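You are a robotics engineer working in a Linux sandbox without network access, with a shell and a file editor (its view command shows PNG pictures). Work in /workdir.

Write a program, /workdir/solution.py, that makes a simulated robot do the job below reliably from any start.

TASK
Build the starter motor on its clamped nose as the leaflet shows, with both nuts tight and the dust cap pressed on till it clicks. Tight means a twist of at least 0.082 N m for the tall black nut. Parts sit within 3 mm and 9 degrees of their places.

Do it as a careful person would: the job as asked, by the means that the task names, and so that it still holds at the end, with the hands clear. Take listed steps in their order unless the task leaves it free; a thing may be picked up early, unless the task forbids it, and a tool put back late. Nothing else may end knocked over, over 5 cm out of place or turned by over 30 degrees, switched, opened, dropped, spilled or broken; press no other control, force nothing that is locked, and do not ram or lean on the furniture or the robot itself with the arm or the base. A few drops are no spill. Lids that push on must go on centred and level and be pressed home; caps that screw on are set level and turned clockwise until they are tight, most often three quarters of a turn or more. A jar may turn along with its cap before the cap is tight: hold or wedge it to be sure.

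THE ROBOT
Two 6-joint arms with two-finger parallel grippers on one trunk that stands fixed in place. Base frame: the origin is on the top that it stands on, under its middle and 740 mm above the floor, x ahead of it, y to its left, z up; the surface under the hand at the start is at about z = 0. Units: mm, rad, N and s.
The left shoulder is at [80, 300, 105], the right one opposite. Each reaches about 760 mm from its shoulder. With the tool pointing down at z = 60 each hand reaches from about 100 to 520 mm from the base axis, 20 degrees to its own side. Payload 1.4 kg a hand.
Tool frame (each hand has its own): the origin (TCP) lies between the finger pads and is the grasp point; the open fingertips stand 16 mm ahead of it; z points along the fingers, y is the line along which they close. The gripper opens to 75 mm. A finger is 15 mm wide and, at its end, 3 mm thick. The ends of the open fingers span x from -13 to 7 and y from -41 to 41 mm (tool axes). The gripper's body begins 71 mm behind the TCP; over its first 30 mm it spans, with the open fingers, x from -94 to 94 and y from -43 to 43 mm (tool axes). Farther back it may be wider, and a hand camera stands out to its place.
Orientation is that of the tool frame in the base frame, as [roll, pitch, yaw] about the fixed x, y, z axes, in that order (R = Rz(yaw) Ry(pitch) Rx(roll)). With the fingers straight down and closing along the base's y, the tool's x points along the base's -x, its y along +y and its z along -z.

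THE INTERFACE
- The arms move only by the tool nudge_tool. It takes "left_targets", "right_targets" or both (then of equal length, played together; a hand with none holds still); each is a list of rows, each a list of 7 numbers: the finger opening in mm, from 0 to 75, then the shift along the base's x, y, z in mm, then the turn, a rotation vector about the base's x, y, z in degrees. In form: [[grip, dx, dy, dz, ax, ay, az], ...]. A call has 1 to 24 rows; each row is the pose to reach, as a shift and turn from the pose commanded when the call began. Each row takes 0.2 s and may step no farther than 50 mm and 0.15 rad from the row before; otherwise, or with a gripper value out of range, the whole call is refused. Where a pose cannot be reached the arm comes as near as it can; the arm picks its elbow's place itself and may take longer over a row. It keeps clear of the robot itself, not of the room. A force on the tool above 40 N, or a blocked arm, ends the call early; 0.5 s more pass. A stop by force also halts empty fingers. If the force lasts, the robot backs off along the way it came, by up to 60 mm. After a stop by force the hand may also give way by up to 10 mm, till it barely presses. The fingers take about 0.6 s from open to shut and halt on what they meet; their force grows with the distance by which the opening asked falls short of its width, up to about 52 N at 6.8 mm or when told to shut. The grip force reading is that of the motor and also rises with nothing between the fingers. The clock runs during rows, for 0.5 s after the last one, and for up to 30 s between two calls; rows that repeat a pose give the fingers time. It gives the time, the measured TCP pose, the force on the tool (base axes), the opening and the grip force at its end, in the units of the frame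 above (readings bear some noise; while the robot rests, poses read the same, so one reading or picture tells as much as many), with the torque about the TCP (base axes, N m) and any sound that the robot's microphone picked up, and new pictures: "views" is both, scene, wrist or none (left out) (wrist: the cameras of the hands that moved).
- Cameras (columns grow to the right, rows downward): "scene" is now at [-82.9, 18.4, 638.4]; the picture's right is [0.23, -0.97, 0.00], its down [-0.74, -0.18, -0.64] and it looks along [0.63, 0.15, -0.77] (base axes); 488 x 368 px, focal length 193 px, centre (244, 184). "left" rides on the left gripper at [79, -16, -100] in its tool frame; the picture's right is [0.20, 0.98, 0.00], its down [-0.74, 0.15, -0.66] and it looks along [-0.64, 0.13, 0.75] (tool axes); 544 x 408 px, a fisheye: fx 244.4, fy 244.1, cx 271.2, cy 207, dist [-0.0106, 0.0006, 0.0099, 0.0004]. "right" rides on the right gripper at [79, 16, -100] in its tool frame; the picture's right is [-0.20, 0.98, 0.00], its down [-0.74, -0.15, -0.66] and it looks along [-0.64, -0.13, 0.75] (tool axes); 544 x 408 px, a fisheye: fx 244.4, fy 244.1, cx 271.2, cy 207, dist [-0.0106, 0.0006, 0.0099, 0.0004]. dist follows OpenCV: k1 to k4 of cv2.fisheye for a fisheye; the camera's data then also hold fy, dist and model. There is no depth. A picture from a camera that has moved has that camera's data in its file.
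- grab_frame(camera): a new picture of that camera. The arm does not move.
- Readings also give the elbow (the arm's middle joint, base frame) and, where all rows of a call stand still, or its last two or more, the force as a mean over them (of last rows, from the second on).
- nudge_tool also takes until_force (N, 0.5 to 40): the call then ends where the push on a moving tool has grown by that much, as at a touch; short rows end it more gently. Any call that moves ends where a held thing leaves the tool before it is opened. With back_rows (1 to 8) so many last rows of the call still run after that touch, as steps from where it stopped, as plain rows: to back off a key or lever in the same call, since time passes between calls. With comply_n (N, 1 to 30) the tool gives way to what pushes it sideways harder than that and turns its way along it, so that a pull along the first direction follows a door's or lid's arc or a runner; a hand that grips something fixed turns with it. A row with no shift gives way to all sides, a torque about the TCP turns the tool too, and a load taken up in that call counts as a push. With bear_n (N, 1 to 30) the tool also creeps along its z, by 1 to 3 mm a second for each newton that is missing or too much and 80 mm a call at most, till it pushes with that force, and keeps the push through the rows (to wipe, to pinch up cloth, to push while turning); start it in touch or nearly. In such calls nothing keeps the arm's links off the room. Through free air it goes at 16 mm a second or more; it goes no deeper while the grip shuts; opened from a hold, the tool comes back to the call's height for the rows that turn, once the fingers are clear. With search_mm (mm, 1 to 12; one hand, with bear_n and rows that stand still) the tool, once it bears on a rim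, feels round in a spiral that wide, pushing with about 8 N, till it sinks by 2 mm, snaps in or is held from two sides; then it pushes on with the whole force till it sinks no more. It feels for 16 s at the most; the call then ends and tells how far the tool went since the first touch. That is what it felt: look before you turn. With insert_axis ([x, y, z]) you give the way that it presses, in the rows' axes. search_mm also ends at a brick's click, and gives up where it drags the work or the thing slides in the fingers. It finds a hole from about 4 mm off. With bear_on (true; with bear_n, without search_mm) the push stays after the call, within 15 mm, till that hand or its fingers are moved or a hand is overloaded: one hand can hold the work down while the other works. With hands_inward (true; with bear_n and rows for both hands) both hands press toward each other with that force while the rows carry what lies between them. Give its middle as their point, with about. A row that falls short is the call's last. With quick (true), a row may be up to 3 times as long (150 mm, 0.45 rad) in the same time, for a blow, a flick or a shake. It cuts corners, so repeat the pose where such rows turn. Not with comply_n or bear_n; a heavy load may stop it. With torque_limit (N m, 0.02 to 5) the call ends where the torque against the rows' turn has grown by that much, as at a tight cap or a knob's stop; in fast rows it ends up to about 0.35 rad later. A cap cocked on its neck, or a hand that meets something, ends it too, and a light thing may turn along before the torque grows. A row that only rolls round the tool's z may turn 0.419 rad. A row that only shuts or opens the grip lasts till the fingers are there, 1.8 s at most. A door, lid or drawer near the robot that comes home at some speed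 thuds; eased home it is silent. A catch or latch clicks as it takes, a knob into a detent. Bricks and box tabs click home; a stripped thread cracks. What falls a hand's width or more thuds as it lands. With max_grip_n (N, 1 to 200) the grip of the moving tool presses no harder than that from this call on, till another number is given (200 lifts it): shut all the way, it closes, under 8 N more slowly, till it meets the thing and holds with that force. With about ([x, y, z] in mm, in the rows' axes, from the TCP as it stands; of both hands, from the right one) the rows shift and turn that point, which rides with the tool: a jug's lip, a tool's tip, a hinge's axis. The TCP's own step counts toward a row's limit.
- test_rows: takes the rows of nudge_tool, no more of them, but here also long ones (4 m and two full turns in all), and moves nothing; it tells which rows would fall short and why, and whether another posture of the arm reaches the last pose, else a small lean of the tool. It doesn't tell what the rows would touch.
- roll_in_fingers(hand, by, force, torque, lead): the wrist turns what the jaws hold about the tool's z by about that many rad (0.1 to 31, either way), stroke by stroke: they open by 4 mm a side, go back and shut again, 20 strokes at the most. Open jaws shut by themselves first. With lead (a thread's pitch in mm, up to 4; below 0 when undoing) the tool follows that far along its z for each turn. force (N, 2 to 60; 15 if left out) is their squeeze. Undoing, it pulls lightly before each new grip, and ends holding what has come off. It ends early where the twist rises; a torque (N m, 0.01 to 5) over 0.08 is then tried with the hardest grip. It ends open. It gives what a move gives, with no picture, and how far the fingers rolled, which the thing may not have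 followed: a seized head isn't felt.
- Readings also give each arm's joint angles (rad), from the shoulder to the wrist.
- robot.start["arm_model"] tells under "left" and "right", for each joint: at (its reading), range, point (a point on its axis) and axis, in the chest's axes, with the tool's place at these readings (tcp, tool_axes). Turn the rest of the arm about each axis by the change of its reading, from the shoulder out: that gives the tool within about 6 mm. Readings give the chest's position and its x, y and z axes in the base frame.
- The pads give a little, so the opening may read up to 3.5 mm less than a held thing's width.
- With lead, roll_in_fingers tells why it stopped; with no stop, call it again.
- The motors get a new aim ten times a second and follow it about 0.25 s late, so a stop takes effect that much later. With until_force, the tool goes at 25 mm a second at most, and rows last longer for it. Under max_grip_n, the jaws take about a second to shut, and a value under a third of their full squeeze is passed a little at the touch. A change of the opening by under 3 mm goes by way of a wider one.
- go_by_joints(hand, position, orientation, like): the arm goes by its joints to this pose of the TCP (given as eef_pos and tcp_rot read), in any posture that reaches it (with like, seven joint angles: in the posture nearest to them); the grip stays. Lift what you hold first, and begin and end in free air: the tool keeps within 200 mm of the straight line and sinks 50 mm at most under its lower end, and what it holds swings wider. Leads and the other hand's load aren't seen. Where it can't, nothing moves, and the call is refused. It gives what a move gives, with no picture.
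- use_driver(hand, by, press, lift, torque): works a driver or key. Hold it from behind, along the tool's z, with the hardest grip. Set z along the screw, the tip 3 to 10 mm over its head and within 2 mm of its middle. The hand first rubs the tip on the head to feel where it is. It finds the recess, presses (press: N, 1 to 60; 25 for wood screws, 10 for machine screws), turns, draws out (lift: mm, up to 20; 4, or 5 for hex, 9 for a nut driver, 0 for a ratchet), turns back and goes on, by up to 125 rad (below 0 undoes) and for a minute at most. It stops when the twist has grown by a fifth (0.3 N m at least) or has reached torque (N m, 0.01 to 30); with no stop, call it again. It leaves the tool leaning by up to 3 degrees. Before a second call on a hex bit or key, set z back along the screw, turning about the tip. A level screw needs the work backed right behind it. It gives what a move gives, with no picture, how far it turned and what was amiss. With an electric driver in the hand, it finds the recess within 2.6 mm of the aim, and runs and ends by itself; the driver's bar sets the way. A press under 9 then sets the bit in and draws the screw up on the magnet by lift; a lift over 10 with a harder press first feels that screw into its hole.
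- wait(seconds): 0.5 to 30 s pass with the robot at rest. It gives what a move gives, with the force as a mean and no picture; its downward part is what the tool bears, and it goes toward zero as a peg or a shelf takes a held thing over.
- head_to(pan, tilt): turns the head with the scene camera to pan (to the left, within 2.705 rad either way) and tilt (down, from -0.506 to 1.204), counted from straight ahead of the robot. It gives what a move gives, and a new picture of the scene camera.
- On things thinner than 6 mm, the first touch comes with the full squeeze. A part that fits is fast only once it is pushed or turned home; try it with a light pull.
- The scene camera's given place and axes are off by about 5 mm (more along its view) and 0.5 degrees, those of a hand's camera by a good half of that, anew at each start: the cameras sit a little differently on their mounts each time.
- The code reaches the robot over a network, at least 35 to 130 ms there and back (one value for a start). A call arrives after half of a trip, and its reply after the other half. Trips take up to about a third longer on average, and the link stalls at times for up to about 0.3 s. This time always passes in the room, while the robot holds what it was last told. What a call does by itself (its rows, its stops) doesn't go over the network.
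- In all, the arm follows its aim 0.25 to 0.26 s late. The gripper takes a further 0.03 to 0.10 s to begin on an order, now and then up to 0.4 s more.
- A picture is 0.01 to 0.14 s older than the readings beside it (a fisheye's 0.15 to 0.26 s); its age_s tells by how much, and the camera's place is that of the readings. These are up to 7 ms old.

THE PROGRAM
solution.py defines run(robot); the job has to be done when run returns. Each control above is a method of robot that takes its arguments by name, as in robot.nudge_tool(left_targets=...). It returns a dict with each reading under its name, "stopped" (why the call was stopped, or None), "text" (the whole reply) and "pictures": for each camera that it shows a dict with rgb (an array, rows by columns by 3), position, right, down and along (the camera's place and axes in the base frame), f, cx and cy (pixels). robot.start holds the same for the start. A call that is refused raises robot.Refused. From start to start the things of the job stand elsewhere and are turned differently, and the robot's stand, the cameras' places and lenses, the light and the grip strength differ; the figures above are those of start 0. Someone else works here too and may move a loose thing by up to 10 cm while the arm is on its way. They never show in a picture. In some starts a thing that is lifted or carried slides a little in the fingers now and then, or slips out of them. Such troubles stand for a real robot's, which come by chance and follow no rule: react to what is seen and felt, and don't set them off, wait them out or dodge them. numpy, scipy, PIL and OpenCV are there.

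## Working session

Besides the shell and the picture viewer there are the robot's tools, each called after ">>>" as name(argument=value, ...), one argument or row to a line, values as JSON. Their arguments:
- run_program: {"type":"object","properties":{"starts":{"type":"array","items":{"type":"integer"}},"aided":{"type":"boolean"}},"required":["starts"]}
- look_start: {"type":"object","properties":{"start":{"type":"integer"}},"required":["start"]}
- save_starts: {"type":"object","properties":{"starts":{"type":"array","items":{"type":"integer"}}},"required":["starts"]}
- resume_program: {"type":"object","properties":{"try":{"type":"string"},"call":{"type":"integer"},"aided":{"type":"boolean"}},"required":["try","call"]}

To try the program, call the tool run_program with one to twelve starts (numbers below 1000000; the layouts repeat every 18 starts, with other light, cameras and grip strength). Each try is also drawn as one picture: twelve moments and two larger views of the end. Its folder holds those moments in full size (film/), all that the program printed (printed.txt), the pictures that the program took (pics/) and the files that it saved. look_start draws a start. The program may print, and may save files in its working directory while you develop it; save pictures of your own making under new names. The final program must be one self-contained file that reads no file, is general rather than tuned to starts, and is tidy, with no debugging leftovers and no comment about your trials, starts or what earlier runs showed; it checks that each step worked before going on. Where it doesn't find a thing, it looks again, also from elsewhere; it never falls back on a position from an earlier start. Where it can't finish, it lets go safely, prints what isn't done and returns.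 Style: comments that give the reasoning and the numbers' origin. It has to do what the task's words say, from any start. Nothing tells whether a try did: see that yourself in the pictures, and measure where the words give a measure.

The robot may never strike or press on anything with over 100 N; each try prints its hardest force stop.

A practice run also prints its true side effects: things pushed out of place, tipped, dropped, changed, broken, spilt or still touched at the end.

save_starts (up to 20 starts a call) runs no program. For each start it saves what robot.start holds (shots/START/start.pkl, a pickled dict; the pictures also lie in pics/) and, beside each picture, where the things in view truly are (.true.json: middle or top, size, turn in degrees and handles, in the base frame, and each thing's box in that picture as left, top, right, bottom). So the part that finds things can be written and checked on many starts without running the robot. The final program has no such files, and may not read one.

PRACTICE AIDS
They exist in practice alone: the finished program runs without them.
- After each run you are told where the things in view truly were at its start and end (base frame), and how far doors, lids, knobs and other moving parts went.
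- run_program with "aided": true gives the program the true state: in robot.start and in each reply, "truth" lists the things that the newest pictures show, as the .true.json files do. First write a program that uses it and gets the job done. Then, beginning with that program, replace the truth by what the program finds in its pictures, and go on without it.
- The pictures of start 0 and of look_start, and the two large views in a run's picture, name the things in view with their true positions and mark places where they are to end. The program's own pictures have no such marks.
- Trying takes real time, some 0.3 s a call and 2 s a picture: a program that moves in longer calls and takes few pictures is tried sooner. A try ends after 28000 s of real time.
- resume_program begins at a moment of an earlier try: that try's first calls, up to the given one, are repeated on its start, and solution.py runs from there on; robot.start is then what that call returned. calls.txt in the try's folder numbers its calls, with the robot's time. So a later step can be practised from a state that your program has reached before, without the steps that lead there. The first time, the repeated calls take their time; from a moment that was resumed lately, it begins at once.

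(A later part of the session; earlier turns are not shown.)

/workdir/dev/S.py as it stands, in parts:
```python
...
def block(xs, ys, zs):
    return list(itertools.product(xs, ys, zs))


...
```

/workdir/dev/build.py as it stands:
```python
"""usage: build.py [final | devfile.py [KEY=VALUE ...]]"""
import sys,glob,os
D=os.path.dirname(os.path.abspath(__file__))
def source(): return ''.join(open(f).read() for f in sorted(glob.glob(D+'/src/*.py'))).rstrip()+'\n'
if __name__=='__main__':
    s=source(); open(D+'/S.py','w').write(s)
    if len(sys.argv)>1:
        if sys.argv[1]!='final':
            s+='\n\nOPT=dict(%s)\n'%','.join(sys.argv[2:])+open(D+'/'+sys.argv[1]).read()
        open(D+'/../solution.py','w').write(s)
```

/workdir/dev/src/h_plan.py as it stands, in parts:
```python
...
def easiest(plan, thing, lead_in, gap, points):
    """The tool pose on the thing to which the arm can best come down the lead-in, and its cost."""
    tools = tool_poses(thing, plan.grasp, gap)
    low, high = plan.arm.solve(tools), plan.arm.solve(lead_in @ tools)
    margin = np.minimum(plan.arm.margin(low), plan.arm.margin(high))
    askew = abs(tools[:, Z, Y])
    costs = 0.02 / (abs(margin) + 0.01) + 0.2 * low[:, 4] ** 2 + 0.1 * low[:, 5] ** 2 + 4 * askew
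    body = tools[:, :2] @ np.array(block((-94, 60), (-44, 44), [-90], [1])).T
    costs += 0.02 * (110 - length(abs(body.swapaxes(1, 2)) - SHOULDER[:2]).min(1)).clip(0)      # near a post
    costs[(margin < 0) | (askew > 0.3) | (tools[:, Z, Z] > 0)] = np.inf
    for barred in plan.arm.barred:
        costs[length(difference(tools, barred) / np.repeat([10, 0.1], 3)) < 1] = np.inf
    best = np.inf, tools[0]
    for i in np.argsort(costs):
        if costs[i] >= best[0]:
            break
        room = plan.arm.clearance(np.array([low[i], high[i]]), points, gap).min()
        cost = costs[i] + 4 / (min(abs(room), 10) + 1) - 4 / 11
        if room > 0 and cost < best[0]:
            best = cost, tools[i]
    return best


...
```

```bash
cd /workdir/dev && cat src/g_arm.py src/i_fit.py
```

```text
# ---------------------------------------------------------------------------------------------
# Moving an arm
# ---------------------------------------------------------------------------------------------
PARK = np.array([0.3, -0.75, 1.75, 1.3, 0, 0])      # the left arm, folded back over its own side
JOINT_RESERVE = 0.04    # the commands lie up to 0.02 rad from the readings and must stay in range


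class Trouble(Exception):
    """A step went wrong; another try may work."""


class GiveUp(Exception):
    """The job can't be finished."""


class Arm:
    """One arm: its readings turned into the map's frame, its moves and its camera."""

    def __init__(self, robot, side):
        self.robot, self.side, self.reply = robot, side, robot.start
        self.model = ArmModel(side, inverse(self.read_pose) @ camera_pose(robot.start["pictures"][side]))
        self.mirror = np.ones(6) if side == "left" else np.array([-1, 1, 1, 1, -1, -1])
        self.aim = self.read_pose       # what it would read at rest if nothing were in its way
        self.grip = 75.0                # the opening last asked for
        self.held = None                # the thing in the fingers, in tool axes
        self.correction = np.eye(4)     # what the last picture of the motor added to the model
        self.tint = None
        self.snapped = False            # whether a snap was heard since it last took something
        self.barred = []                # tool poses that bring the robot too near itself
        self.neighbour = None           # points on the other arm, which is parked while this one works

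    def reading(self, name):
        return self.reply[f"{self.side}_{name}"]

    @property
    def gap(self):
        return self.reading("finger_gap")

    @property
    def read_pose(self):
        roll, pitch, yaw = self.reading("tcp_rot")
        return shift(*self.reading("eef_pos")) @ turn(Z, yaw) @ turn(Y, pitch) @ turn(X, roll)

    @property
    def joints(self):
        return self.model.true_joints(solve_joints(self.model.nominal_base, self.read_pose))

    @property
    def pose(self):
        return self.correction @ chain(self.model.base(), self.joints)[6]

    @property
    def load(self):
        """The held thing in the map's frame."""
        return Thing(self.held.kind, self.pose @ self.held.pose)

    def solve(self, pose):
        return solve_joints(self.model.base(), pose)

    def limits(self):
        """The joints' usable range. It is their readings that are limited."""
        offsets = self.model.errors[ArmModel.OFFSET]
        return JOINT_MIN + offsets + JOINT_RESERVE, JOINT_MAX + offsets - JOINT_RESERVE

    def margin(self, joints):
        low, high = self.limits()
        return np.nan_to_num(np.minimum(joints - low, high - joints).min(-1), nan=-1.0)

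    def look(self):
        view = View(self.robot.grab_frame(camera=self.side)["pictures"][self.side], self.model, self.gap)
        view.pose = self.correction @ view.pose
        if self.tint is not None:
            view.find_bench(self.tint)
        return view

    def targets(self, aims):
        """A row to each of the poses, which are given as read."""
        rows = np.insert(difference(np.array(aims), self.aim) / np.repeat([1, DEG], 3), 0, self.grip, 1)
        return {f"{self.side}_targets": rows.tolist()}

    def send(self, aims, **options):
        """Runs the rows; tells why they were stopped, if they were."""
        for first in range(0, len(aims), 24):
            some = aims[first:first + 24]
            self.reply = self.robot.nudge_tool(**self.targets(some), **options)
            self.snapped |= any(sound in str(self.reply.get("heard")) for sound in ("snap", "click"))
            short = "out of reach" in self.reply["text"]
            self.aim = self.read_pose if self.reply["stopped"] or short or "bear_n" in options else some[-1]
            if short:
                raise Trouble(f"the {self.side} arm fell short")
            if self.reply["stopped"]:
                return self.reply["stopped"]
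        return None

    def as_read(self, joints):
        if np.isnan(joints).any():
            raise Trouble(f"a place is beyond the {self.side} arm")
        return chain(self.model.nominal_base, self.model.read_joints(joints))[6]

    def line(self, poses, speed, turn_rate=0.4):
        """Rows that lead straight from pose to pose, at so many mm and rad a second."""
        aims = [self.aim]
        for pose in poses:
            way = difference(self.as_read(self.solve(inverse(self.correction) @ pose)), aims[-1])
            count = 1 + int(max(length(way[:3]) / speed, length(way[3:]) / turn_rate) / 0.2)
            aims += [moved(aims[-1], way * (i + 1) / count) for i in range(count)]
        return aims[1:]

    def glide(self, aims, share):
        """A move through free air. Friction and the load leave the hand some millimetres off;
        the share of that which would come again the next time is allowed for."""
        stopped = self.send(aims + aims[-1:] * 2)
        if stopped:
            raise Trouble(f"the {self.side} arm was stopped: {stopped}")
        self.aim = moved(self.aim, share * difference(self.read_pose, self.aim))

    def slide(self, *poses):
        aims = self.line(poses, 60)
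        self.glide(aims, 0.5)
        if self.read_pose[Z, 3] > aims[-1][Z, 3] + 2.5:     # it may have come to rest on something
            self.aim = shift(z=1) @ aims[-1]

    def reach(self, pose):
        for _ in range(5):
            self.slide(pose)
            if (abs(difference(pose, self.pose)[:3]) < (1.2, 1.2, 0.8)).all():
                break

    def push(self, pose, **options):
        """A slow move that may meet something. The arm gives way at 2.3 N a millimetre."""
        aims = self.line([pose], 25)
        return self.send(aims + aims[-1:] * 2, **options)

    def set_grip(self, opening, **options):
        self.grip = float(np.clip(opening, 0, 75))
        self.send([self.aim] * 2, **options)

    def parked_skin(self):
        """Points a good way round its links and its hand when it is parked."""
        frames = chain(self.model.base(), PARK * self.mirror)
        corners = np.vstack([frames[1:5, :3, 3], apply(frames[6], [[-60, 0, -100], [60, 0, -100], [0, 0, -20]])])
        spine = np.linspace(corners[:-1], corners[1:], 8).reshape(-1, 1, 3)
        return (spine + 60 * unit(np.array(block(*[(-1, 0, 1)] * 3)))).reshape(-1, 3)

    def clearance(self, joints, points, gap, held=None):
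        """How near the hand, what it holds and the forearm come to the points, at each posture.
        All but the fingers count as 5 mm larger, and keep off the bench too."""
        solids = hand_solids(gap, self.model.nominal_mount)
        body = np.vstack([solid.corners for solid in solids[2:]])
        points = np.vstack([points, self.neighbour])
        result = []
        for frames in chain(self.model.base(), joints):
            tool = frames[6]
            near = points[length(points - apply(tool, [0, 0, -110])) < 260]
            local = apply(inverse(tool), near)
            distances = [solid.distance(local) - 5 * (i > 1) for i, solid in enumerate(solids)]
            distances.append(apply(tool, body)[:, Z] - 5)
            if held:
                distances.append(held.distance(local))
            for end, start in frames[[[2, 3], [3, 4]], :3, 3]:      # links, some 35 mm in radius
                along = ((near - start) @ (end - start) / length(end - start) ** 2).clip(0, 1)
                distances.append(length(near - start - np.outer(along, end - start)) - 42)
            result.append(np.concatenate(distances).min())
        return np.array(result)

    def raised(self, joints, height):
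        """The posture with the tool at least that high. Where the wrist's range ends, it leans."""
        pose = chain(self.model.base(), joints)[6]
        lifted = self.solve(shift(z=max(0, height - pose[Z, 3])) @ pose)
        if np.isnan(lifted).any():
            return joints - (0, max(0, height - pose[Z, 3]) / 500, 0, 0, 0, 0)
        return lifted.clip(*self.limits())

    def path(self, corners):
        """Postures from corner to corner, each within a row's reach of the one before."""
        path = []
        for start, end in zip(corners, corners[1:]):
            tools = chain(self.model.base(), np.linspace(start, end, 21))[:, 6]
            steps = difference(tools[1:], tools[:-1])
            rows = 20 * max(length(steps[:, :3]).max() / 36, length(steps[:, 3:]).max() / 0.13)
            path += list(np.linspace(start, end, 1 + int(np.ceil(rows - 1e-3)))[1:])
        return np.array(path or corners[-1:])

    def routes(self, goal, points):
        """Ways to a posture: first those that keep well clear of the points, from the lowest up."""
        start = self.joints
        ends = chain(self.model.base(), np.array([start, goal]))[:, 6, :3, 3]
        narrow = []
        for drawn_in, height in itertools.product((False, True), (0, 90, 140, 190, 230, 280)):
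            corners = [start, self.raised(start, height), self.raised(goal, height), goal]
            if drawn_in:
                corners[2:2] = [np.r_[joints[0], (joints[1:4] + PARK[1:4]) / 2, joints[4:]]
                                for joints in corners[1:3]]
            path = self.path(corners)
            probes = np.vstack([path, (path + np.vstack([start, path[:-1]])) / 2])
            tools = chain(self.model.base(), probes)[:, 6]
            bulk = np.vstack([[0, 0, 16], *([self.held.skin] if self.held else [])])
            room = np.minimum(self.clearance(probes, points, max(self.grip, self.gap), self.held),
                              (tools[:, Z, :3] @ bulk.T).min(1) + tools[:, Z, 3])
            # The arm cuts corners by up to 15 mm at speed, but begins and ends exactly.
            spare = (room - np.minimum(20, length(tools[:, None, :3, 3] - ends).min(1) / 4)).min()
            if spare > 0:
                yield path
            else:
                narrow.append((0.2 * len(narrow) - spare, path))
        yield from (path for _, path in sorted(narrow, key=lambda way: way[0]))

    def allows(self, postures):
        """Whether the robot, which keeps clear of itself, would go through these."""
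        aims = [self.as_read(joints) for joints in postures[::-1 - len(postures) // 25][::-1]]
        return "fall short" not in self.robot.test_rows(**self.targets(aims))["text"]

    def travel(self, goal, points):
        self.correction = np.eye(4)
        path = next(filter(self.allows, self.routes(goal, points)), None)
        if path is None:
            raise Trouble(f"the {self.side} arm finds no way")
        self.glide([self.as_read(joints) for joints in path], 0.7)

    def may_go(self, high, low):
        """Whether the hand may come down from one pose to the other, with room to either side."""
        around = shift(*disc(6, 6).T)
        postures = [*np.linspace(self.joints, self.solve(high), 8)[1:-1],
                    *self.solve(around @ high), *self.solve(around @ low)]
        return self.allows([joints for joints in postures if self.margin(joints) > -0.01])


# ---------------------------------------------------------------------------------------------
# Putting a held part in its place
# ---------------------------------------------------------------------------------------------
def check_grip(arm, step):
    if not step.fits(arm.gap):
        raise Trouble(f"the {step.kind.name} has left the fingers")


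def sight_load(arm, views, fresh=False):
    """Measures how the part sits in the fingers.

    It stands still in the views while the background changes. They tell little of its distance,
    which at first follows from the height at which it was taken. It may then slide or turn between
    the pads or swing about them; that is believed only if its outline clearly fits better so."""
    for view in views:
        view.pose = views[-1].pose
    kind, tool = arm.held.kind, views[-1].tool
    pose, pads, axes = tool @ arm.held.pose, apply(tool, [0, 0, 13]), turn(Z, yaw_of(tool))

    def refined(start, doubt):      # the doubt is ahead, across and up, then about those
        freedom = np.kron(np.eye(2), axes[:3, :3]) * doubt * (1, 1, 1, 1, 1, bool(kind.symmetry))
        end = fit([Thing(kind, start)], views, pads, freedom) @ start
        return score([Thing(kind, end)], views, ()), end

    def searched(axis, most, slant, doubt):
        angles = np.linspace(-most, most, 1 + 2 * int(1.5 * most * kind.size))
        shifts = apply(axes @ turn(Y, slant) @ turn(X, (axis == Y) * np.pi / 2), disc(6, 0.5))
        return refined(best_pose(kind, about(pads, axes @ turn(axis, angles) @ axes.T) @ pose, views, shifts, (),
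                                 0.01 * length(shifts) + 0.3 * abs(angles)[:, None]), doubt)

    changed = [searched(Y, 0.3, 0, (0.7, 0.5, 0.7, 0.01, 0.03, 0.02))]
    if fresh or kind.radius > STUD:
        changed.append(searched(Z, 0.25 * (kind.radius > STUD), 0.25, (1.3, 1.3, 0.5, 0.01, 0.02, 0.05)))
    kept = changed.pop() if fresh else refined(pose, (0.1, 0.2, 0.1, 0.003, 0.015, 0.005))
    best = max(changed, key=lambda result: result[0])
    arm.held.pose = inverse(tool) @ (best if best[0] > kept[0] + 0.02 + 1 / kind.size else kept)[1]


def sight_motor(arm, motor, focus):
    """Takes a view and corrects its place, and the arm's, by where the motor shows in it."""
    view = arm.look()
    loads = [Thing(arm.held.kind, view.tool @ arm.held.pose)] if arm.held else []
    shifts = disc(4, 0.5)
    start = shifts[scan(motor, [view], shifts, loads).argmax()]
    move = fit(motor, [view], focus, np.diag([1.5, 1.5, 1, 0.003, 0.003, 0.006]), loads, start)
    view.pose = inverse(move) @ view.pose
    arm.correction = view.tool @ inverse(arm.pose) @ arm.correction
    return view


class Fitting:
    """The held part's way from over the motor into its seat."""

    def __init__(self, arm, step, motor):
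        self.arm, self.step, self.motor = arm, step, motor
        self.seat = motor[0].pose @ step.seat
        self.aside = np.zeros(3)        # how far beside the seat the next try aims

    @property
    def offset(self):
        return inverse(self.seat) @ self.arm.load.pose

    @property
    def height(self):
        return self.offset[Z, 3]

    @property
    def stray(self):
        """How far beside its seat the part is."""
        return (self.arm.load.pose - self.seat)[:3, 3] * (1, 1, 0)

    @property
    def yaw(self):
        """The nearest turn in which the part fits."""
        yaw = yaw_of(self.offset)
        return np.pi * round(yaw / np.pi) if self.step.kind.symmetry == 2 else yaw

    def over(self, height):
        """The hand's pose that has the part square over its seat."""
        part = self.seat @ self.step.way_in(height) @ turn(Z, self.yaw)
        return shift(*self.aside) @ part @ inverse(self.arm.held.pose)

    def onward(self, height):
        """The same once the motor guides the part: only the fingers are kept on the axis."""
        grip = np.array([0, 0, self.step.tip + 4])
        return shift(*apply(self.seat, grip + (0, 0, height)) - apply(self.arm.load.pose, grip)) @ self.arm.pose

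    def sight(self):
        check_grip(self.arm, self.step)
        return sight_motor(self.arm, self.motor, self.arm.load.pose[:3, 3])

    def line_up(self):
        rim = self.step.rim
        if abs(self.height - rim - APPROACH) > 4:
            if self.height < rim + 2:
                self.arm.slide(shift(z=PECK) @ self.arm.pose)
            self.arm.slide(self.over(rim + APPROACH))
        upper = self.sight()
        self.arm.slide(self.over(rim + PECK))
        sight_load(self.arm, [upper, self.sight()])
        for _ in range(2):
            if length(self.stray - self.aside) > 1 or abs(self.height - rim - PECK) > 2.5:
                self.arm.slide(self.over(rim + PECK))
                self.sight()

    def trust(self, view, known, doubt):
        """Moves the part along the camera's line of sight toward what is known of its place: that
        it lies off by so much ahead or upward."""
        ray = unit(self.arm.load.middle - view.eye)
        slope = ray @ unit(known)
        depth = -length(known) * slope / (slope ** 2 + (doubt * self.step.kind.size / 15) ** 2)
        self.arm.held.pose = inverse(self.arm.pose) @ shift(*ray * np.clip(depth, -3, 3)) @ self.arm.load.pose

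    def peck(self):
        """Tells whether the part got past the rim."""
        rim = self.step.rim
        self.arm.push(self.over(rim - PECK))
        view = self.sight()
        if self.height > rim - PECK / 2:
            self.trust(view, np.array([0, 0, self.height - rim]), 0.4)
            return False
        if length(self.stray) > 4:
            return False
        self.trust(view, self.stray, 0.7)
        return True

    def sink(self, attempt):
        """Slides it down. Where it caught before, it is eased and tried toward another side."""
        goal = self.step.let_go or -3
        aside = shift(*apply(turn(Z, 2.4 * attempt), [1.5 * (attempt > 0), 0, 0]))
        if attempt:
            self.arm.push(aside @ self.onward(self.height + 2))
        if self.height > goal + 9:
            self.arm.push(aside @ self.onward(max(goal, 1)), until_force=9)
        self.arm.push(aside @ self.onward(max(goal, self.height - 4.5)))
        self.sight()

    def insert(self):
        """Tries till the part is home. The hand tends to drift alike in each try, which the next
        allows for; and the tries vary along the line of sight, where the camera errs most."""
        step, drift = self.step, np.zeros(3)
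        home = step.let_go + 4 if step.let_go or step.kind is CAP else 1.8
        for ahead in (0, 0, -1, 1, 0, -2, 2, -1, 1):
            self.aside = ahead * unit(self.arm.pose[:3, X] * (-1, -1, 0)) - drift
            self.line_up()
            if not self.peck():
                drift = (0.4 * drift + 0.6 * (self.stray - self.aside)).clip(-1.5, 1.5)
                continue
            for attempt in range(6):
                self.sink(attempt)
                if self.height < home and length(self.stray) < 3.5:
                    return
                if attempt and self.height > step.rim - 2.5 or length(self.stray) > 5:
                    break
        raise Trouble(f"the {step.kind.name} won't go in")

    def press_home(self):
        """Presses harder and harder, up to about 30 N, till the snap is heard."""
        for depth in range(4, 26, 3):
            if self.arm.snapped:
                return
            self.arm.push(self.onward(-depth))
        if not self.arm.snapped:
            raise Trouble(f"the {self.step.kind.name} didn't click")

    def release(self):
        """Lets go and gives the part as it should now sit."""
        part = Thing(self.step.kind, self.seat @ turn(Z, self.yaw))
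        if self.step.kind is CAP:
            self.arm.push(self.onward(-1))
        self.arm.set_grip(self.step.releasing)
        self.arm.held = None
        self.arm.slide(shift(z=15) @ self.arm.pose)
        return part

    def lookouts(self, part):
        """Poses from which the camera looks down on the part by 35 degrees or more."""
        here = self.arm.pose
        sight = (here @ self.arm.model.mount())[:3, 3] - part.middle
        rise = 0.7 * length(sight[:2]) - sight[Z]
        poses = [shift(z=max(rise, 20)) @ here] * bool(rise > 10) + [here]
        poses += list(shift(*np.outer([40, -40], here[:3, Y]).T) @ shift(z=max(rise, 170 - here[Z, 3])) @ here)
        return [pose for pose in poses if pose is here or self.arm.margin(self.arm.solve(pose)) > 0]

    def inspect(self, part):
        """Gives the part itself if it shows in its seat; else where it has caught, if anywhere.

        What was let go over its seat may hang a little: the next part will push it down."""
        kind, rim = part.kind, self.step.rim
        shifts = np.vstack([np.outer(np.arange(-1, rim + 2, 0.5), (0, 0, 1)), disc(1, 0.5),
                            disc(10, 0.7) + (0, 0, rim - 2), disc(10, 0.7) + (0, 0, rim)])
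        for pose in self.lookouts(part):
            if length(difference(pose, self.arm.pose)) > 3:
                self.arm.slide(shift(z=max(0, (pose - self.arm.pose)[Z, 3])) @ self.arm.pose, pose)
            view = sight_motor(self.arm, self.motor + [part], part.middle)
            seen = Thing(kind, best_pose(kind, [part.pose], [view], shifts, self.motor, 0.08 * (length(shifts) > 2.5)))
            shows = score([seen], [view], self.motor) > FOUND
            if shows and (seen.pose - part.pose)[Z, 3] < max(2.9, self.step.let_go):
                return part
        return seen if shows else None
```

```bash
cd /workdir/dev && cat src/j_nut.py src/k_job.py; cat wrap.py
```

```text
# ---------------------------------------------------------------------------------------------
# Turning a nut
# ---------------------------------------------------------------------------------------------
PITCH = 1.0             # the studs are M6
STROKE = 120 * DEG      # two flats of the hexagon, and nearly all that the wrist allows
NOTCH = 8 * DEG         # turned so far on its washer, a nut's twist grows by up to 0.04 N m
TIGHT = 0.165           # N m: twice what is asked, since the reading is good to about 0.03 only


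class Screwing:
    """The tool can't point straight down as high up as the nuts, so the wrist alone can't turn
    them. The leaning hand circles about the stud instead, stroke by stroke."""

    def __init__(self, arm, step, nut, lean, motor, points):
        self.arm, self.step, self.nut = arm, step, nut
        self.others = [thing for thing in motor if thing is not nut]
        self.grasp = step.grasp(lean)
        self.stud = apply(motor[0].pose @ step.seat, [0, 0, -THREAD])
        self.friction = None        # headings, and the twist read there while the nut ran free
        self.sightings = []         # how much higher than reckoned the nut showed
        away = self.stud - arm.model.base()[:3, 3]
        self.heading = np.arctan2(away[Y], away[X])
        swings = np.linspace(-STROKE / 2, STROKE / 2, 25)
        joints = arm.solve(self.hand(self.heading + swings, 10))
        usable = arm.margin(joints) > 0
        usable[usable] = arm.clearance(joints[usable], points, step.opening) > 0
        self.swing = abs(swings[~usable]).min(initial=STROKE / 2 + 5 * DEG) - 5 * DEG
        self.first, self.last = self.heading + self.swing, self.heading - self.swing

    @property
    def height(self):
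        return self.nut.pose[Z, 3] - self.stud[Z]

    def hand(self, heading, rise=0.0):
        return shift(*self.stud) @ shift(z=max(0, self.height) + rise) @ turn(Z, heading) @ self.grasp

    def circle(self, end, rise):
        headings = np.linspace(self.heading, end, 2 + int(abs(end - self.heading) / 0.13))
        aims = self.arm.line(self.hand(headings, rise), 200, 0.7)
        stopped = self.arm.send(aims + aims[-1:])
        if stopped:
            raise Trouble(f"a stroke was stopped: {stopped}")
        self.heading = end

    def sight(self):
        """Corrects the nut's reckoned height where three pictures running say that it lags."""
        view = sight_motor(self.arm, self.others, self.stud)
        rises = np.outer(np.arange(-1, THREAD + 3, 0.25) - self.height, (0, 0, 1))
        self.sightings.append((best_pose(NUT, [self.nut.pose], [view], rises, self.others) - self.nut.pose)[Z, 3])
        if len(self.sightings) > 2 and min(self.sightings[-3:]) > 1:
            self.nut.pose = shift(z=min(self.sightings[-3:]) - 0.5) @ self.nut.pose
            self.sightings = []

    def take_hold(self):
        """Grips the nut by its flats, as far counter-clockwise as the hand gets."""
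        self.circle(self.first + 0.02 - (self.first + 0.02 - yaw_of(self.nut.pose)) % (60 * DEG), 0)
        self.sight()
        if length(difference(self.hand(self.heading), self.arm.pose)[:3]) > 1.5:
            self.arm.slide(self.hand(self.heading))
        self.arm.set_grip(self.step.width - 10)
        if not self.step.fits(self.arm.gap):
            raise Trouble("the fingers missed a nut")
        if self.arm.gap > self.step.width:      # they are on its corners
            self.nut.pose = self.nut.pose @ turn(Z, 25 * DEG)
            self.arm.set_grip(self.step.opening)
            return False
        return True

    def turn_to(self, heading):
        """Turns it with a light push, so that the thread takes; gives the twist that is read."""
        angle = heading - self.heading
        self.circle(heading, -2 if self.height > 3 else -1)
        self.nut.pose = self.nut.pose @ turn(Z, angle) @ shift(z=PITCH * angle / (2 * np.pi))
        return self.twist()

    def twist(self):
        lever = (self.arm.pose[:3, 3] - self.stud) / 1000
        return self.arm.reading("wrist_torque")[Z] + np.cross(lever, self.arm.reading("wrist_force"))[Z]

    def notches(self):
        return np.linspace(self.heading, self.last, 2 + int((self.heading - self.last) / NOTCH - 0.1))[1:]

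    def run_down(self):
        """Turns the nut till it is just short of its washer."""
        for _ in range(int(3 * THREAD / PITCH * np.pi / self.swing)):
            if self.height < 0.6:
                return
            if self.take_hold():
                self.turn_to(self.last)
                self.arm.set_grip(self.step.opening)
        raise Trouble("a nut doesn't take its thread")

    def learn_friction(self):
        """The joints' friction shows as a twist too. A stroke with open fingers tells how much."""
        self.circle(self.first, 0)
        headings, twists = self.notches(), []
        for heading in headings:
            self.circle(heading, 0)
            twists.append(self.twist())
        self.friction = np.polynomial.Polynomial.fit(headings[1:], twists[1:], 2)

    def steady_twist(self):
        twists = [self.twist()]
        for _ in range(4):
            self.arm.send([self.arm.aim])
            twists.append(self.twist())
        return np.mean(twists) - self.friction(self.heading)

    def tighten(self):
        """Turns it notch by notch till it is tight, and gives the twist. The nut prises the jaws
        apart before it slips between them, which takes well over TIGHT unless the grip is weak."""
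        if self.friction is None:
            self.learn_friction()
        for _ in range(10):
            if self.take_hold():
                gap = self.arm.gap
                for heading in self.notches():
                    if self.turn_to(heading) - self.friction(heading) > TIGHT - 0.05 or self.arm.gap > gap + 0.6:
                        twist = self.steady_twist()
                        if twist > TIGHT or self.arm.gap > gap + 0.6:
                            break
                else:
                    twist = 0
                self.arm.set_grip(self.step.opening)
                if twist > 0.75 * TIGHT:
                    return twist
        raise Trouble("a nut doesn't get tight")


# ---------------------------------------------------------------------------------------------
# The job
# ---------------------------------------------------------------------------------------------
# Postures of the left arm whose pictures cover its side of the bench twice over, with every
# joint varied so that its error shows. The hand stays above the studs and short of the leaflets.
SURVEY = np.array([
    [0.1, -0.2, 1.65, 1.35, 0.1, -0.1], [0.85, -0.3, 1.95, 1.4, 0.7, -0.7], [0.85, 0, 1.7, 1.35, 0.5, -1.85],
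    [0.5, 0.05, 1.75, 1.3, 0.7, -1.7], [0.25, -0.05, 1.6, 1.4, 0.05, -1.6], [-0.4, -0.15, 1.7, 1.3, 0.15, -1.7],
    [-0.65, -0.15, 1.6, 1.35, -0.05, -1.7], [-0.95, -0.35, 1.95, 1.15, 0.25, -1.6],
    [-0.8, -0.5, 2.15, 0.65, 0.75, -1.0], [-0.95, 0.2, 1.3, 1.4, -0.1, 1.65], [-0.85, -0.3, 2.05, 1.4, -0.65, 1.7],
    [-0.25, -0.05, 1.45, 1.35, -0.05, 1.4], [-0.1, -0.2, 1.95, 1.4, -0.6, 1.4]])


class Job:
    def __init__(self, robot):
        self.robot = robot
        self.arms = [Arm(robot, side) for side in ("left", "right")]
        for arm, other in zip(self.arms, self.arms[::-1]):
            arm.neighbour = other.parked_skin()
        self.to_do = list(STEPS)
        self.nuts_tight = False
        self.motor = []     # the nose and what is on it
        self.loose = []     # the parts on the bench
        self.racks = []
        self.clutter = self.bare = np.zeros((0, 3))
        self.last_seen = {}     # by kind, where a part was before it went missing
        self.plan = None        # the one being carried out
        self.failed = []        # those that went wrong

    def obstacles(self, but=None):
        return np.vstack([self.clutter, *(thing.skin for thing in self.motor + self.loose + self.racks
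                                          if thing is not but)])

    def park(self, arm):
        if abs(arm.joints - PARK * arm.mirror).max() > 0.1:
            arm.travel(PARK * arm.mirror, self.obstacles())

    def make_room(self, arm):
        """Only one arm is out at a time."""
        for other in self.arms:
            if other is not arm:
                self.park(other)

    def go(self, arm, joints):
        self.make_room(arm)
        arm.travel(joints, self.obstacles())

    # Looking ---------------------------------------------------------------------------------
    def survey(self):
        views = [View(self.robot.start["pictures"][arm.side], arm.model, arm.gap) for arm in self.arms]
        for arm in self.arms:
            for joints in SURVEY * arm.mirror:
                self.go(arm, joints)
                views.append(arm.look())
            own = [view for view in views if view.model is arm.model]
            arm.tint = bench_tint(own)
            for view in own:
                view.find_bench(arm.tint)
        calibrate(views, [(3, 60, 5), (3, 24, 3), (1.5, 9, 1), (1.5, 4, 0.6)])
        self.motor = find(NOSE, 1, views, []) or self.search(NOSE, 1, np.array([350, 0, 0]))
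        self.racks = find(HOLDER, 1, views, self.motor)
        kinds = [step.kind for step in STEPS]
        for kind in sorted(set(kinds), key=lambda kind: -kind.size):
            self.note(find(kind, kinds.count(kind), views, self.motor + self.racks + self.loose))
        self.clutter, self.bare = clutter(views, self.motor + self.racks + self.loose)

    def note(self, things):
        self.loose += things
        for thing in things:
            if thing.kind.rack and thing.pose[Z, 3] > 10:
                self.racks.append(Thing(thing.kind.rack[0], thing.pose @ shift(z=-thing.kind.rack[1])))
            cells = ((self.clutter[:, :2] - MAP_LOW) / 6).astype(int)
            self.clutter = self.clutter[~footprints([thing], 6, 12)[tuple(cells.T)]]

    def search(self, kind, count, near):
        """Looks again: round the given spot, then all over, then all over from other places."""
        for swing in (0, 0.2, -0.2):
            stops = [(arm, joints) for arm in self.arms for joints in (SURVEY + swing * np.eye(6)[0]) * arm.mirror
                     if swing == 0 or arm.clearance(joints[None], self.obstacles(), arm.gap)[0] > 15]
            order = np.argsort([length((arm.model.camera(joints)[:3, 3] - near)[:2]) for arm, joints in stops])
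            views = []
            for batch in (order[:7], order[7:]):
                for arm, joints in (stops[i] for i in sorted(batch)):
                    self.go(arm, joints)
                    views.append(arm.look())
                calibrate(views[-len(batch):], [(1.5, 9, 1), (1.5, 4, 0.6)])
                found = find(kind, count, views, self.motor + self.racks + self.loose)
                if found:
                    return found
        raise GiveUp(f"the {kind.name} is nowhere to be seen")

    def neighbours(self, thing):
        return [other for other in self.motor + self.loose + self.racks
                if other is not thing and length(other.middle - thing.middle) < 3 * other.kind.size + 20]

    # Planning --------------------------------------------------------------------------------
    def holds(self, steps, lying, rough=False):
        """Plans as far as the arm and the grasp go. What failed before costs more."""
        return [Plan(cost + 0.4 * sum(plan.arm is arm and np.allclose(plan.grasp, grasp) for plan in self.failed),
                     step, arm, grasp)
                for step in steps for arm in self.arms for cost, grasp in step.grasps(lying, rough)]

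    def stopovers(self, kind, rests, points):
        """The part on free spots of the bench, those between the arms and the motor first."""
        spots = self.bare[np.argsort(length(self.bare - (270, 0.7 * self.motor[0].middle[Y], 0)))]
        room = KDTree(points[:, :2]).query(spots[:, :2])[0]
        spots = spots[room > max(kind.size + 10, 35)]
        for _ in range(14):
            if len(spots):
                for rest in rests:
                    count = 6 if tilt_of(rest) > 0.8 else 3 if kind.symmetry == 2 else 1
                    for yaw in np.arange(count) * 60 * DEG:
                        yield Thing(kind, shift(*spots[0]) @ turn(Z, yaw) @ rest)
                spots = spots[length(spots - spots[0]) > 50]

    def relays(self, homeward, thing):
        """Plans to move a thing to where a hand can take it home from."""
        points, kind = self.obstacles(thing), thing.kind
        plans = with_pick(self.holds(self.to_do[:1], thing.lying, rough=True), thing, points)[:16]
        # The armature is too top-heavy to be stood on its shaft for choice.
        rests = [np.eye(4)] * (kind is not ARMATURE or not thing.lying) + kind.rests()[1:] * thing.lying
        for stopover in self.stopovers(kind, rests, points) if plans else ():
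            for onward in with_pick(homeward[stopover.lying], stopover, points)[:1]:
                for plan in with_stopover(plans, stopover, points)[:1]:
                    yield plan._replace(cost=plan.cost + onward.cost + 0.5)

    def best_plan(self):
        """The plan for the next part. Parts that are alike may go in in any order."""
        kind = self.to_do[0].kind
        steps = [step for step in self.to_do if step.kind is kind]
        if not any(thing.kind is kind for thing in self.loose):
            self.note(self.search(kind, len(steps), self.last_seen.get(kind, self.motor[0].middle)))
        things = [thing for thing in self.loose if thing.kind is kind]
        points = self.obstacles(things[0] if len(things) == 1 else None)
        homeward = [with_seat(self.holds(steps, lying), self.motor[0], points) for lying in (False, True)]
        plans = [plan for thing in things for plan in with_pick(homeward[thing.lying], thing, self.obstacles(thing))]
        if all(plan.cost > 3 for plan in plans):
            plans += [plan for thing in things for plan in itertools.islice(self.relays(homeward, thing), 8)]
        if not plans:
            raise GiveUp(f"no hand can bring the {kind.name} to its place")
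        return cheapest_first(plans)[0]

    def choose(self):
        """The best plan that the robot will carry out."""
        while True:
            plan = self.best_plan()
            self.make_room(plan.arm)
            barred = [low for high, low in ((shift(z=HOVER) @ plan.pick, plan.pick), (plan.arrival, plan.place))
                      if not plan.arm.may_go(high, low)]
            if not barred:
                return plan
            plan.arm.barred += barred

    # Carrying --------------------------------------------------------------------------------
    def aim_at(self, plan):
        """Looks at the thing from close by and gives the pose in which to take it."""
        arm, thing = plan.arm, plan.thing
        arm.grip = plan.gap
        self.go(arm, arm.solve(shift(z=HOVER) @ plan.pick))
        self.last_seen[thing.kind] = thing.middle
        # From so low down, a shiny part mirrors the bench, so its colour counts for less.
        if likeness(thing, [arm.look()], 8, self.neighbours(thing), not thing.lying, least_paint=0.6) < FOUND:
            self.loose.remove(thing)
            raise Trouble(f"the {thing.kind.name} isn't where it was")
        tools = tool_poses(thing, plan.grasp, plan.gap)
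        turns = length(difference(tools, plan.pick)[:, 3:])
        if turns.min() > 0.25:
            raise Trouble(f"the {thing.kind.name} has turned")
        return tools[turns.argmin()]

    def pick(self, plan):
        arm, step, thing = plan.arm, plan.step, plan.thing
        goal = self.aim_at(plan)
        arm.slide(shift(z=10) @ goal)
        arm.reach(goal)
        if finger_height(goal, plan.gap) < 1:       # for so thin a part they must touch the bench
            arm.push(shift(z=-3) @ goal)
        arm.set_grip(step.width - 10)
        if not step.fits(arm.gap):
            arm.set_grip(plan.gap)
            arm.slide(shift(z=HOVER) @ goal)
            raise Trouble(f"the fingers missed the {thing.kind.name}")
        arm.held, arm.snapped = Thing(thing.kind, inverse(arm.pose) @ thing.pose), False
        self.loose.remove(thing)
        on_motor = length((plan.arrival - goal)[:2, 3]) < 30
        arm.slide(shift(z=max(HOVER, on_motor * (plan.arrival - goal)[Z, 3])) @ goal)
        check_grip(arm, step)
        # The jaws have centred it.
        arm.held.pose = shift(y=-arm.held.middle[Y]) @ arm.held.pose
        sight_load(arm, [arm.look()], fresh=True)

    def put_down(self, plan):
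        arm, rest = plan.arm, plan.stopover
        self.go(arm, arm.solve(plan.arrival))
        check_grip(arm, plan.step)
        sight_load(arm, [arm.look()])
        tools = tool_poses(rest, inverse(arm.held.pose), plan.step.opening)
        goal = tools[length(difference(tools, arm.pose)[:, 3:]).argmin()]
        arm.slide(shift(z=6) @ goal)
        arm.push(shift(z=-1) @ goal)
        arm.set_grip(plan.step.opening)
        self.loose.append(rest)
        arm.held = None
        arm.slide(shift(z=HOVER) @ goal)

    def put_in(self, plan):
        arm, step = plan.arm, plan.step
        self.go(arm, arm.solve(plan.arrival))
        fitting = Fitting(arm, step, self.motor)
        fitting.insert()
        if step.kind is CAP:
            fitting.press_home()
        part = fitting.release()
        seen = fitting.inspect(part)
        if seen is not part:
            self.loose += [seen] if seen else []
            self.last_seen[step.kind] = part.middle
            raise Trouble(f"the {step.kind.name} doesn't show in its seat")
        self.motor.append(part)
        self.to_do.remove(step)

    def tighten_nuts(self):
        """Runs both nuts down before tightening either: one alone would tip the cover. Tightening
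        the second may ease the first, which is therefore tried again."""
        screwings = []
        for nut in (thing for thing in self.motor if thing.kind is NUT):
            step = min((step for step in STEPS if step.kind is NUT),
                       key=lambda step: length((self.motor[0].pose @ step.seat - nut.pose)[:2, 3]))
            screwings.append(max((Screwing(arm, step, nut, lean, self.motor, self.obstacles(nut))
                                  for lean in (32, 25, 40) for arm in self.arms), key=lambda way: way.swing))
        first, second = screwings
        for screwing, work in ((first, first.run_down), (second, second.run_down),
                               (second, second.tighten), (first, first.tighten), (second, second.tighten)):
            arm = screwing.arm
            arm.grip = screwing.step.opening
            screwing.heading = (screwing.first + screwing.last) / 2
            self.go(arm, arm.solve(screwing.hand(screwing.heading, 15)))
            arm.slide(screwing.hand(screwing.heading))
            work()
            screwing.circle((screwing.first + screwing.last) / 2, 0)
            arm.slide(screwing.hand(screwing.heading, 15))
        self.nuts_tight = True

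    def advance(self):
        self.plan = None
        if self.to_do[0].kind is CAP and not self.nuts_tight:
            self.tighten_nuts()
            return
        self.plan = self.choose()
        self.pick(self.plan)
        if self.plan.stopover:
            self.put_down(self.plan)
        else:
            self.put_in(self.plan)

    def recover(self):
        """Empties the hands after a trouble. What one still holds goes on a free spot of the
        bench, or else back where it came from."""
        for arm in self.arms:
            if arm.held and not self.plan.step.fits(arm.gap):
                self.last_seen[arm.held.kind], arm.held = arm.load.middle, None
            if arm.held:
                step, points = self.plan.step, self.obstacles()
                fitting = Fitting(arm, step, self.motor)
                if length(fitting.stray) < 20 and fitting.height < step.arrival:
                    arm.push(shift(z=step.arrival - APPROACH / 2 - fitting.height) @ arm.pose)
                as_held = [Plan(0, step, arm, inverse(arm.held.pose))]
                plans = (plan for stopover in self.stopovers(step.kind, [np.eye(4)], points)
                         for plan in with_stopover(as_held, stopover, points))
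                self.put_down(next(plans, self.plan._replace(arrival=shift(z=HOVER) @ self.plan.pick,
                                                             stopover=self.plan.thing)))
            elif arm.gap > arm.grip + 3:
                arm.set_grip(arm.gap + 12)

    def build(self):
        troubles = []
        while self.to_do:
            try:
                self.recover()
                self.advance()
            except (Trouble, self.robot.Refused) as trouble:
                print(f"Trying again: {trouble}")
                self.failed += [self.plan] if self.plan else []
                troubles.append(len(self.to_do))
                if troubles.count(len(self.to_do)) > 8:
                    raise GiveUp(trouble) from trouble


def run(robot):
    job = Job(robot)
    try:
        job.survey()
        job.build()
        print("The motor is built.")
    except GiveUp as reason:
        print(f"Stopped: {reason}. Not done:", ", ".join(step.kind.name for step in job.to_do))
    for arm in job.arms:
        job.park(arm)
# ---- dev wrapper: logging, overlays, state pickles ----
import pickle,time,os,io,traceback,sys
np.set_printoptions(suppress=True,linewidth=200,precision=1,floatmode='fixed')
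KINDS={v.name:v for v in list(globals().values()) if isinstance(v,Kind)}
class Proxy:
    def __init__(s,r): s.r=r; s.start=r.start; s.Refused=r.Refused; s.n=0; s.t=0; s.truth=None
    def __getattr__(s,k):
        f=getattr(s.r,k)
        def g(**kw):
            s.n+=1; o=f(**kw); s.t=o.get('t',s.t); s.truth=o.get('truth',s.truth); return o
        return g
def log(*a): print(f'[{R.n} {R.t:.0f}]',*a,file=LOGF,flush=True)
class Pk(pickle.Pickler):
    def persistent_id(s,o):
        if o is R: return 'robot'
        if isinstance(o,Kind): return 'K'+o.name
        if isinstance(o,Step) and o in STEPS: return 'S%d'%STEPS.index(o)
        if isinstance(o,type) and globals().get(o.__name__) is o and o.__module__==__name__: return 'C'+o.__name__
class Un(pickle.Unpickler):
    def persistent_load(s,i): return R if i=='robot' else KINDS[i[1:]] if i[0]=='K' else STEPS[int(i[1:])] if i[0]=='S' else globals()[i[1:]]
def save(name,o):
    with open(name,'wb') as f: Pk(f).dump(o)
def crop(v,tgt,half,px=300,things=(),others=(),gamma=.7,text='',second=()):
    d=np.asarray(tgt,float)-v.eye; D=length(d); z=d/D; x=unit(np.cross(z,[0,0,1.])); y=np.cross(z,x)
    a=(np.arange(px)-(px-1)/2)*2*half/px
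    o=sample(v.rgb,v.project(np.asarray(tgt)+a[None,:,None]*x+a[:,None,None]*y),cv2.INTER_CUBIC)
    o=np.ascontiguousarray((255*(o[...,::-1]/255.)**gamma).astype(np.uint8))
    for A,B,c in((things,[*others,*second],(0,255,0)),(second,[*others,*things],(255,0,255))):
      if A:
        Q=visible_edges(v,A,B)[0]-v.eye
        for q in np.stack([Q@x,Q@y],-1)/(Q@z)[...,None]*D*px/2/half+(px-1)/2: cv2.circle(o,tuple((q*8).astype(int).tolist()),5,c,-1,cv2.LINE_8,3)
    cv2.putText(o,text,(2,12),0,.42,(0,255,255),1)
    return o
def after(cls,name,fn,before=None):
    f=getattr(cls,name,None)
    if f is None: return
    def g(*a,**k):
        b=before(*a,**k) if before else None
        r=f(*a,**k)
        try: fn(r,b,*a,**k)
        except Exception: log(traceback.format_exc())
        return r
    setattr(cls,name,g)
def v6(T): d=difference(T,np.eye(4)); d[3:]/=DEG; return d
CUR={}; PRINT=print
def off(job,arm):
    st=CUR.get('step')
    if not arm.held or st is None: return ''
    seat=job.seat(st) if hasattr(job,'seat') else job.motor[0].pose@st.seat
    L=arm.load.pose; H=turn(Z,yaw_of(arm.pose)+np.pi)[:3,:3]; p=2*np.pi/(st.kind.symmetry or 1e9); d=(L[:3,3]-seat[:3,3])@H
    if length(d[:2])>30: return ''
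    return str(d)+(' rot%s'%r if abs(r:=np.r_[(L[:3,2]@H)[:2],(yaw_of(inverse(seat)@L)+p/2)%p-p/2]/DEG).max()>1 else '')
def snap(job,arm,view,tgt,half):
    L=[Thing(arm.held.kind,view.tool@arm.held.pose)] if arm.held else []
    cv2.imwrite(f'dbg/{R.n:04d}.png',crop(view,tgt,half,300,L,(),text=f'{R.n}',second=job.motor if length(tgt[:2]-job.motor[0].middle[:2])<80 else ()))
    save(f'dbg/{R.n:04d}.pkl',dict(rgb=view.rgb,side=arm.side,pose=view.pose,read=view.read,lens=view.lens,gap=view.gap,model=arm.model,tint=arm.tint,held=arm.held,motor=job.motor,step=CUR.get('step')))
def hooks():
    def snd(r,b,arm,steps,**k):
        if CUR.get('step') is None: return
        extra=[f'{x}:{arm.reply[x]}' for x in arm.reply if x not in ('t','text','pictures','stopped','truth') and not x.startswith(('left_','right_','chest','head')) and 'allow a turn' not in x]
        e=difference(steps[-1],b); log(' ',arm.side[0],len(steps),'d',e[:3],'%.0f'%(length(e[3:])/DEG),k or '','g%.1f'%arm.gap,'Fz%.0f'%arm.reading('wrist_force')[2],'TOUCH'+r[14:17] if r and 'changed by' in r else r or '',*extra)
    after(Arm,'send',snd,lambda arm,*a,**k:arm.aim)
    class G: pass
    def gafter(name,fn,before=None):
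        setattr(G,name,globals()[name]); after(G,name,fn,before); globals()[name]=getattr(G,name)
    def sl(r,b,arm,views,*a,**k):
        view=views[-1]; L=Thing(arm.held.kind,view.tool@arm.held.pose); H=turn(Z,yaw_of(arm.pose)+np.pi)[:3,:3]; d=difference(L.pose,view.tool@b)
        if length(d[:3])>.4 or length(d[3:])>.015 or k: log('     load',d[:3]@H,d[3:]@H/DEG,'s%.0f'%(100*score([L],views,())),off(JOB,arm))
        snap(JOB,arm,view,L.middle,L.kind.size+12)
    gafter('sight_load',sl,lambda arm,*a,**k:arm.held.pose.copy())
    def sm(view,b,arm,motor,focus,*a,**k):
        CUR['view']=view
        if isinstance(sys._getframe(2).f_locals.get('self'),Screwing): return
        d=difference(view.tool,b); L=[Thing(arm.held.kind,view.tool@arm.held.pose)] if arm.held else []
        log('    ',sys._getframe(3).f_code.co_name,'m%.1f/%.0f'%(length(d[:3]),100*score(motor,[view],L)),off(JOB,arm))
        snap(JOB,arm,view,*((L[0].middle,L[0].kind.size+12) if L else (np.array(focus),40)))
    gafter('sight_motor',sm,lambda arm,*a,**k:arm.pose)
    def lk(s,p,thing,views,radius,others,**k):
        if len(views)==1 and sys._getframe(2).f_code.co_name!='find':
            d=difference(thing.pose,p); log('   like',thing.middle,d[:3],'%.0f L%.0f s%.0f p%.0f'%(d[5]/DEG,100*s,100*score([thing],views,others),100*paint_share(thing,views,others))); cv2.imwrite(f'dbg/{R.n:04d}.png',crop(views[0],thing.middle,thing.kind.size+12,300,[thing],text=f'{R.n}'))
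    gafter('likeness',lk,lambda t,*a,**k:t.pose.copy())
    def fd(r,b,kind,count,views,known):
        if len(r)<count or CUR.get('step'): log('   find',kind.name,len(views),[(t.middle,t.lying) for t in r])
        if OPT.get('views') and kind is NOSE or CUR.get('step') and len(views)<10: save(f'views{R.n}.pkl',[{k:getattr(v,k) for k in ('rgb','pose','read','lens','gap','model')} for v in views])
    gafter('find',fd)
    def se(r,b,f,part):
        v=CUR['view']; log('   SEAT','ok' if r is part else r and (r.pose-part.pose)[:3,3],'s%.0f'%(100*score([part],[v],f.motor)))
    after(Fitting,'inspect',se)
    after(Arm,'may_go',lambda r,b,arm,h,l:r or log('   BARRED',arm.side,l[:3,3]))
    def probe(arm,tag):
        p=JOB.plan
        if OPT.get('probe') and p and not arm.held and p.thing in JOB.loose:
            t=Thing(p.thing.kind,p.thing.pose); s=settle(t,[arm.look()],4); H=turn(Z,yaw_of(arm.pose)+np.pi)[:3,:3]
            log('   probe',tag,((t.pose-p.thing.pose)[:3,3]@H)[:2],'s%.0f'%(100*s),'hand',(arm.pose-p.thing.pose)[:3,3]@H,'tip %.1f'%finger_height(arm.pose,arm.gap))
    after(Arm,'set_grip',lambda r,b,arm,o:probe(arm,'shut'),lambda arm,o:probe(arm,'open'))
    after(Screwing,'tighten',lambda r,b,s:log('   TIGHT',s.arm.side,'%.2f h %.2f seen %s fr'%(r,s.height,np.array(s.sightings[-3:])),100*s.friction(np.linspace(s.first,s.last,3))))
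    after(Screwing,'run_down',lambda r,b,s:log('   DOWN',s.arm.side,'%.0f'%(2*s.swing/DEG),np.array(s.sightings[::3])))
    after(Screwing,'steady_twist',lambda r,b,s:log('   twist %.2f'%r,s.arm.gap))
    globals()['print']=lambda *a,**k:PRINT(*a,**k) if k else (log('PRINT',*a),PRINT(*a))
    def start_step(job,*a):
        i=17-len(job.to_do); save(f'state{R.n}.pkl',(R.n,job)); log('STEP',i,job.to_do[0].kind.name,'cpu %.0f'%time.process_time())
        if i>=OPT.get('stop',99): raise SystemExit
    after(Job,'advance',lambda *a:None,start_step)
    def chosen(p,b,job):
        CUR['step']=p.step; log('   plan',STEPS.index(p.step),p.arm.side,'cost %.1f lean %.0f'%(p.cost,180-tilt_of(p.arrival)/DEG),'RELAY %s'%p.stopover.middle if p.stopover else '')
    after(Job,'choose',chosen)
run_final=run
def run(robot):
    global R,LOGF,JOB
    R=Proxy(robot); LOGF=open('log.txt','w'); os.makedirs('dbg',exist_ok=True); hooks()
    init=Job.__init__
    def init2(s,r):
        global JOB
        JOB=s; init(s,r)
    Job.__init__=init2
    try:
        if 'resume' in OPT:
            folder,i=OPT['resume']; R.n,JOB=Un(open(f'/workdir/runs/{folder}/state{i}.pkl','rb')).load()
            if 'exp' in OPT: exec(open('/workdir/dev/'+OPT['exp']).read(),globals())
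            else:
                JOB.build(); [JOB.park(a) for a in JOB.arms]
        else: run_final(R)
    except SystemExit: pass
    except Exception: log(traceback.format_exc(-2)); print(traceback.format_exc()[-150:])
    log('END cpu %.0f'%time.process_time())
```

```bash
cd /workdir/dev && export OMP_NUM_THREADS=1 && python - <<'E'
import re
p='src/h_plan.py'; s=open(p).read()
s=s.replace("body = tools[:, :2] @ np.array(block((-94, 60), (-44, 44), [-90], [1])).T","body = tools[:, :2] @ np.c_[block((-94, 60), (-44, 44), [-90]), np.ones(4)].T")
open(p,'w').write(s)
E
python build.py wrap.py views=1 >/dev/null; cat t.py; cat l.py; cat ed.py; time python t.py 1 8 9 3 2>&1 | tail -30
```

```text
from dv import *
import os
class R: pass
def job_for(s):
    M,V,tr=pickle.load(open(f'../tmp/S{s}.pkl','rb'))
    r=R(); r.start=pickle.load(open(f'../runs/006_start{s}/log.pkl','rb'))[0]; J=Job(r)
    for a in J.arms: a.model=M[a.side]
    K,P=pickle.load(open(f'../tmp/K{s}.pkl','rb'))
    if not isinstance(P,tuple): P=clutter(V,[Thing(BY[n],p) for n,p in K]); pickle.dump((K,P),open(f'../tmp/K{s}.pkl','wb'))
    K=[Thing(BY[n],p) for n,p in K]
    J.motor=K[:1]; J.clutter,J.bare=P; ks=[st.kind for st in STEPS]; J.loose=[t for t in K if t.kind in ks]; J.racks=[t for t in K[1:] if t.kind not in ks]
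    return J
def nos(*a): raise GiveUp()
Job.search=nos
if __name__=='__main__':
  for s in map(int,sys.argv[1:]):
    J=job_for(s); o=[]; t0=time.time()
    while J.to_do:
        try: p=J.best_plan()
        except GiveUp:
            st=J.to_do.pop(0); o.append(st.kind.name.split()[-1][:3]+':XX%s'%[t.middle[:2].round().tolist() for t in J.loose if t.kind is st.kind]); J.motor.append(Thing(st.kind,J.motor[0].pose@st.seat)); continue
        J.loose.remove(p.thing); relay=bool(p.stopover)
        if relay or p.cost>2.2: o.append(p.step.kind.name.split()[-1][:3]+':%s%.1f/%.0f'%(p.arm.side[0],p.cost,180-tilt_of(p.arrival)/DEG)+'R'*int(relay))
        if relay: J.loose.append(p.stopover)
        else: J.to_do.remove(p.step); J.motor.append(Thing(p.step.kind,J.motor[0].pose@p.step.seat))
    J.motor.pop(); print(s,round(time.time()-t0),*o,[[round(2*Screwing(a,st,n,32,J.motor,J.obstacles(n)).swing/DEG) for a in J.arms] for st in STEPS[14:16] for n in J.motor[-2:] if length((J.motor[0].pose@st.seat-n.pose)[:2,3])<1])
"""l.py run [from] [to] [-a]: compact log"""
import sys,glob,re
A=[a for a in sys.argv[1:] if a!='-a']; d=glob.glob(f'/workdir/runs/{A[0]}*')[0]; lo=int(A[1]) if len(A)>1 else 0; hi=int(A[2]) if len(A)>2 else 1e9; n=0
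for l in open(d+'/log.txt'):
    m=re.match(r'\[(\d+) (\d+)\]',l)
    if m: n=int(m[1]); l=(m[1] if 'STEP' not in l else m[0])+l[m.end():]
    l=re.sub(r' +',' ',l).replace('[ ','[').rstrip().replace(' yaw 0.0','').replace(' yaw -0.0',''); l=re.sub(r'(?<![\d])(-?)0\.(\d)',r'\1.\2',l)
    if '-a' not in sys.argv and re.match(r'\d+ [lr] \d+ d .* g[\d.]+ Fz-?\d$',l) and '{' not in l: continue
    if lo<=n<=hi: print(re.sub(r"(?<=\d)\.0\b","",l)[:170])
import glob
def sub(old,new,count=1):
    hits=[f for f in glob.glob('/workdir/dev/src/*.py')+['/workdir/dev/wrap.py'] if glob.glob(f) and old in open(f).read()]
    assert len(hits)==1,(hits,old); s=open(hits[0]).read(); assert count==0 or s.count(old)==count,(s.count(old),old)
    open(hits[0],'w').write(s.replace(old,new))
def between(a,b,new):
    hits=[f for f in glob.glob('/workdir/dev/src/*.py') if a in open(f).read()]; assert len(hits)==1,(hits,a); s=open(hits[0]).read(); assert s.count(a)==1,a
    i=s.index(a); j=s.index(b,i+len(a)) if b else len(s); open(hits[0],'w').write(s[:i]+new+s[j:])
1 11 bru:l2.7/32 [[120, 120], [120, 120]]
8 10 bru:l4.0/0R [[120, -10], [120, -10]]
9 12 arm:XX[] pla:r3.1/47R bru:r2.9/32R [[120, 120], [120, 120]]
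3 13 bru:l2.3/32 nut:l1.7/40R [[120, 120], [120, 120]]
real	0m47.908s
user	0m47.266s
sys	0m0.285s
```

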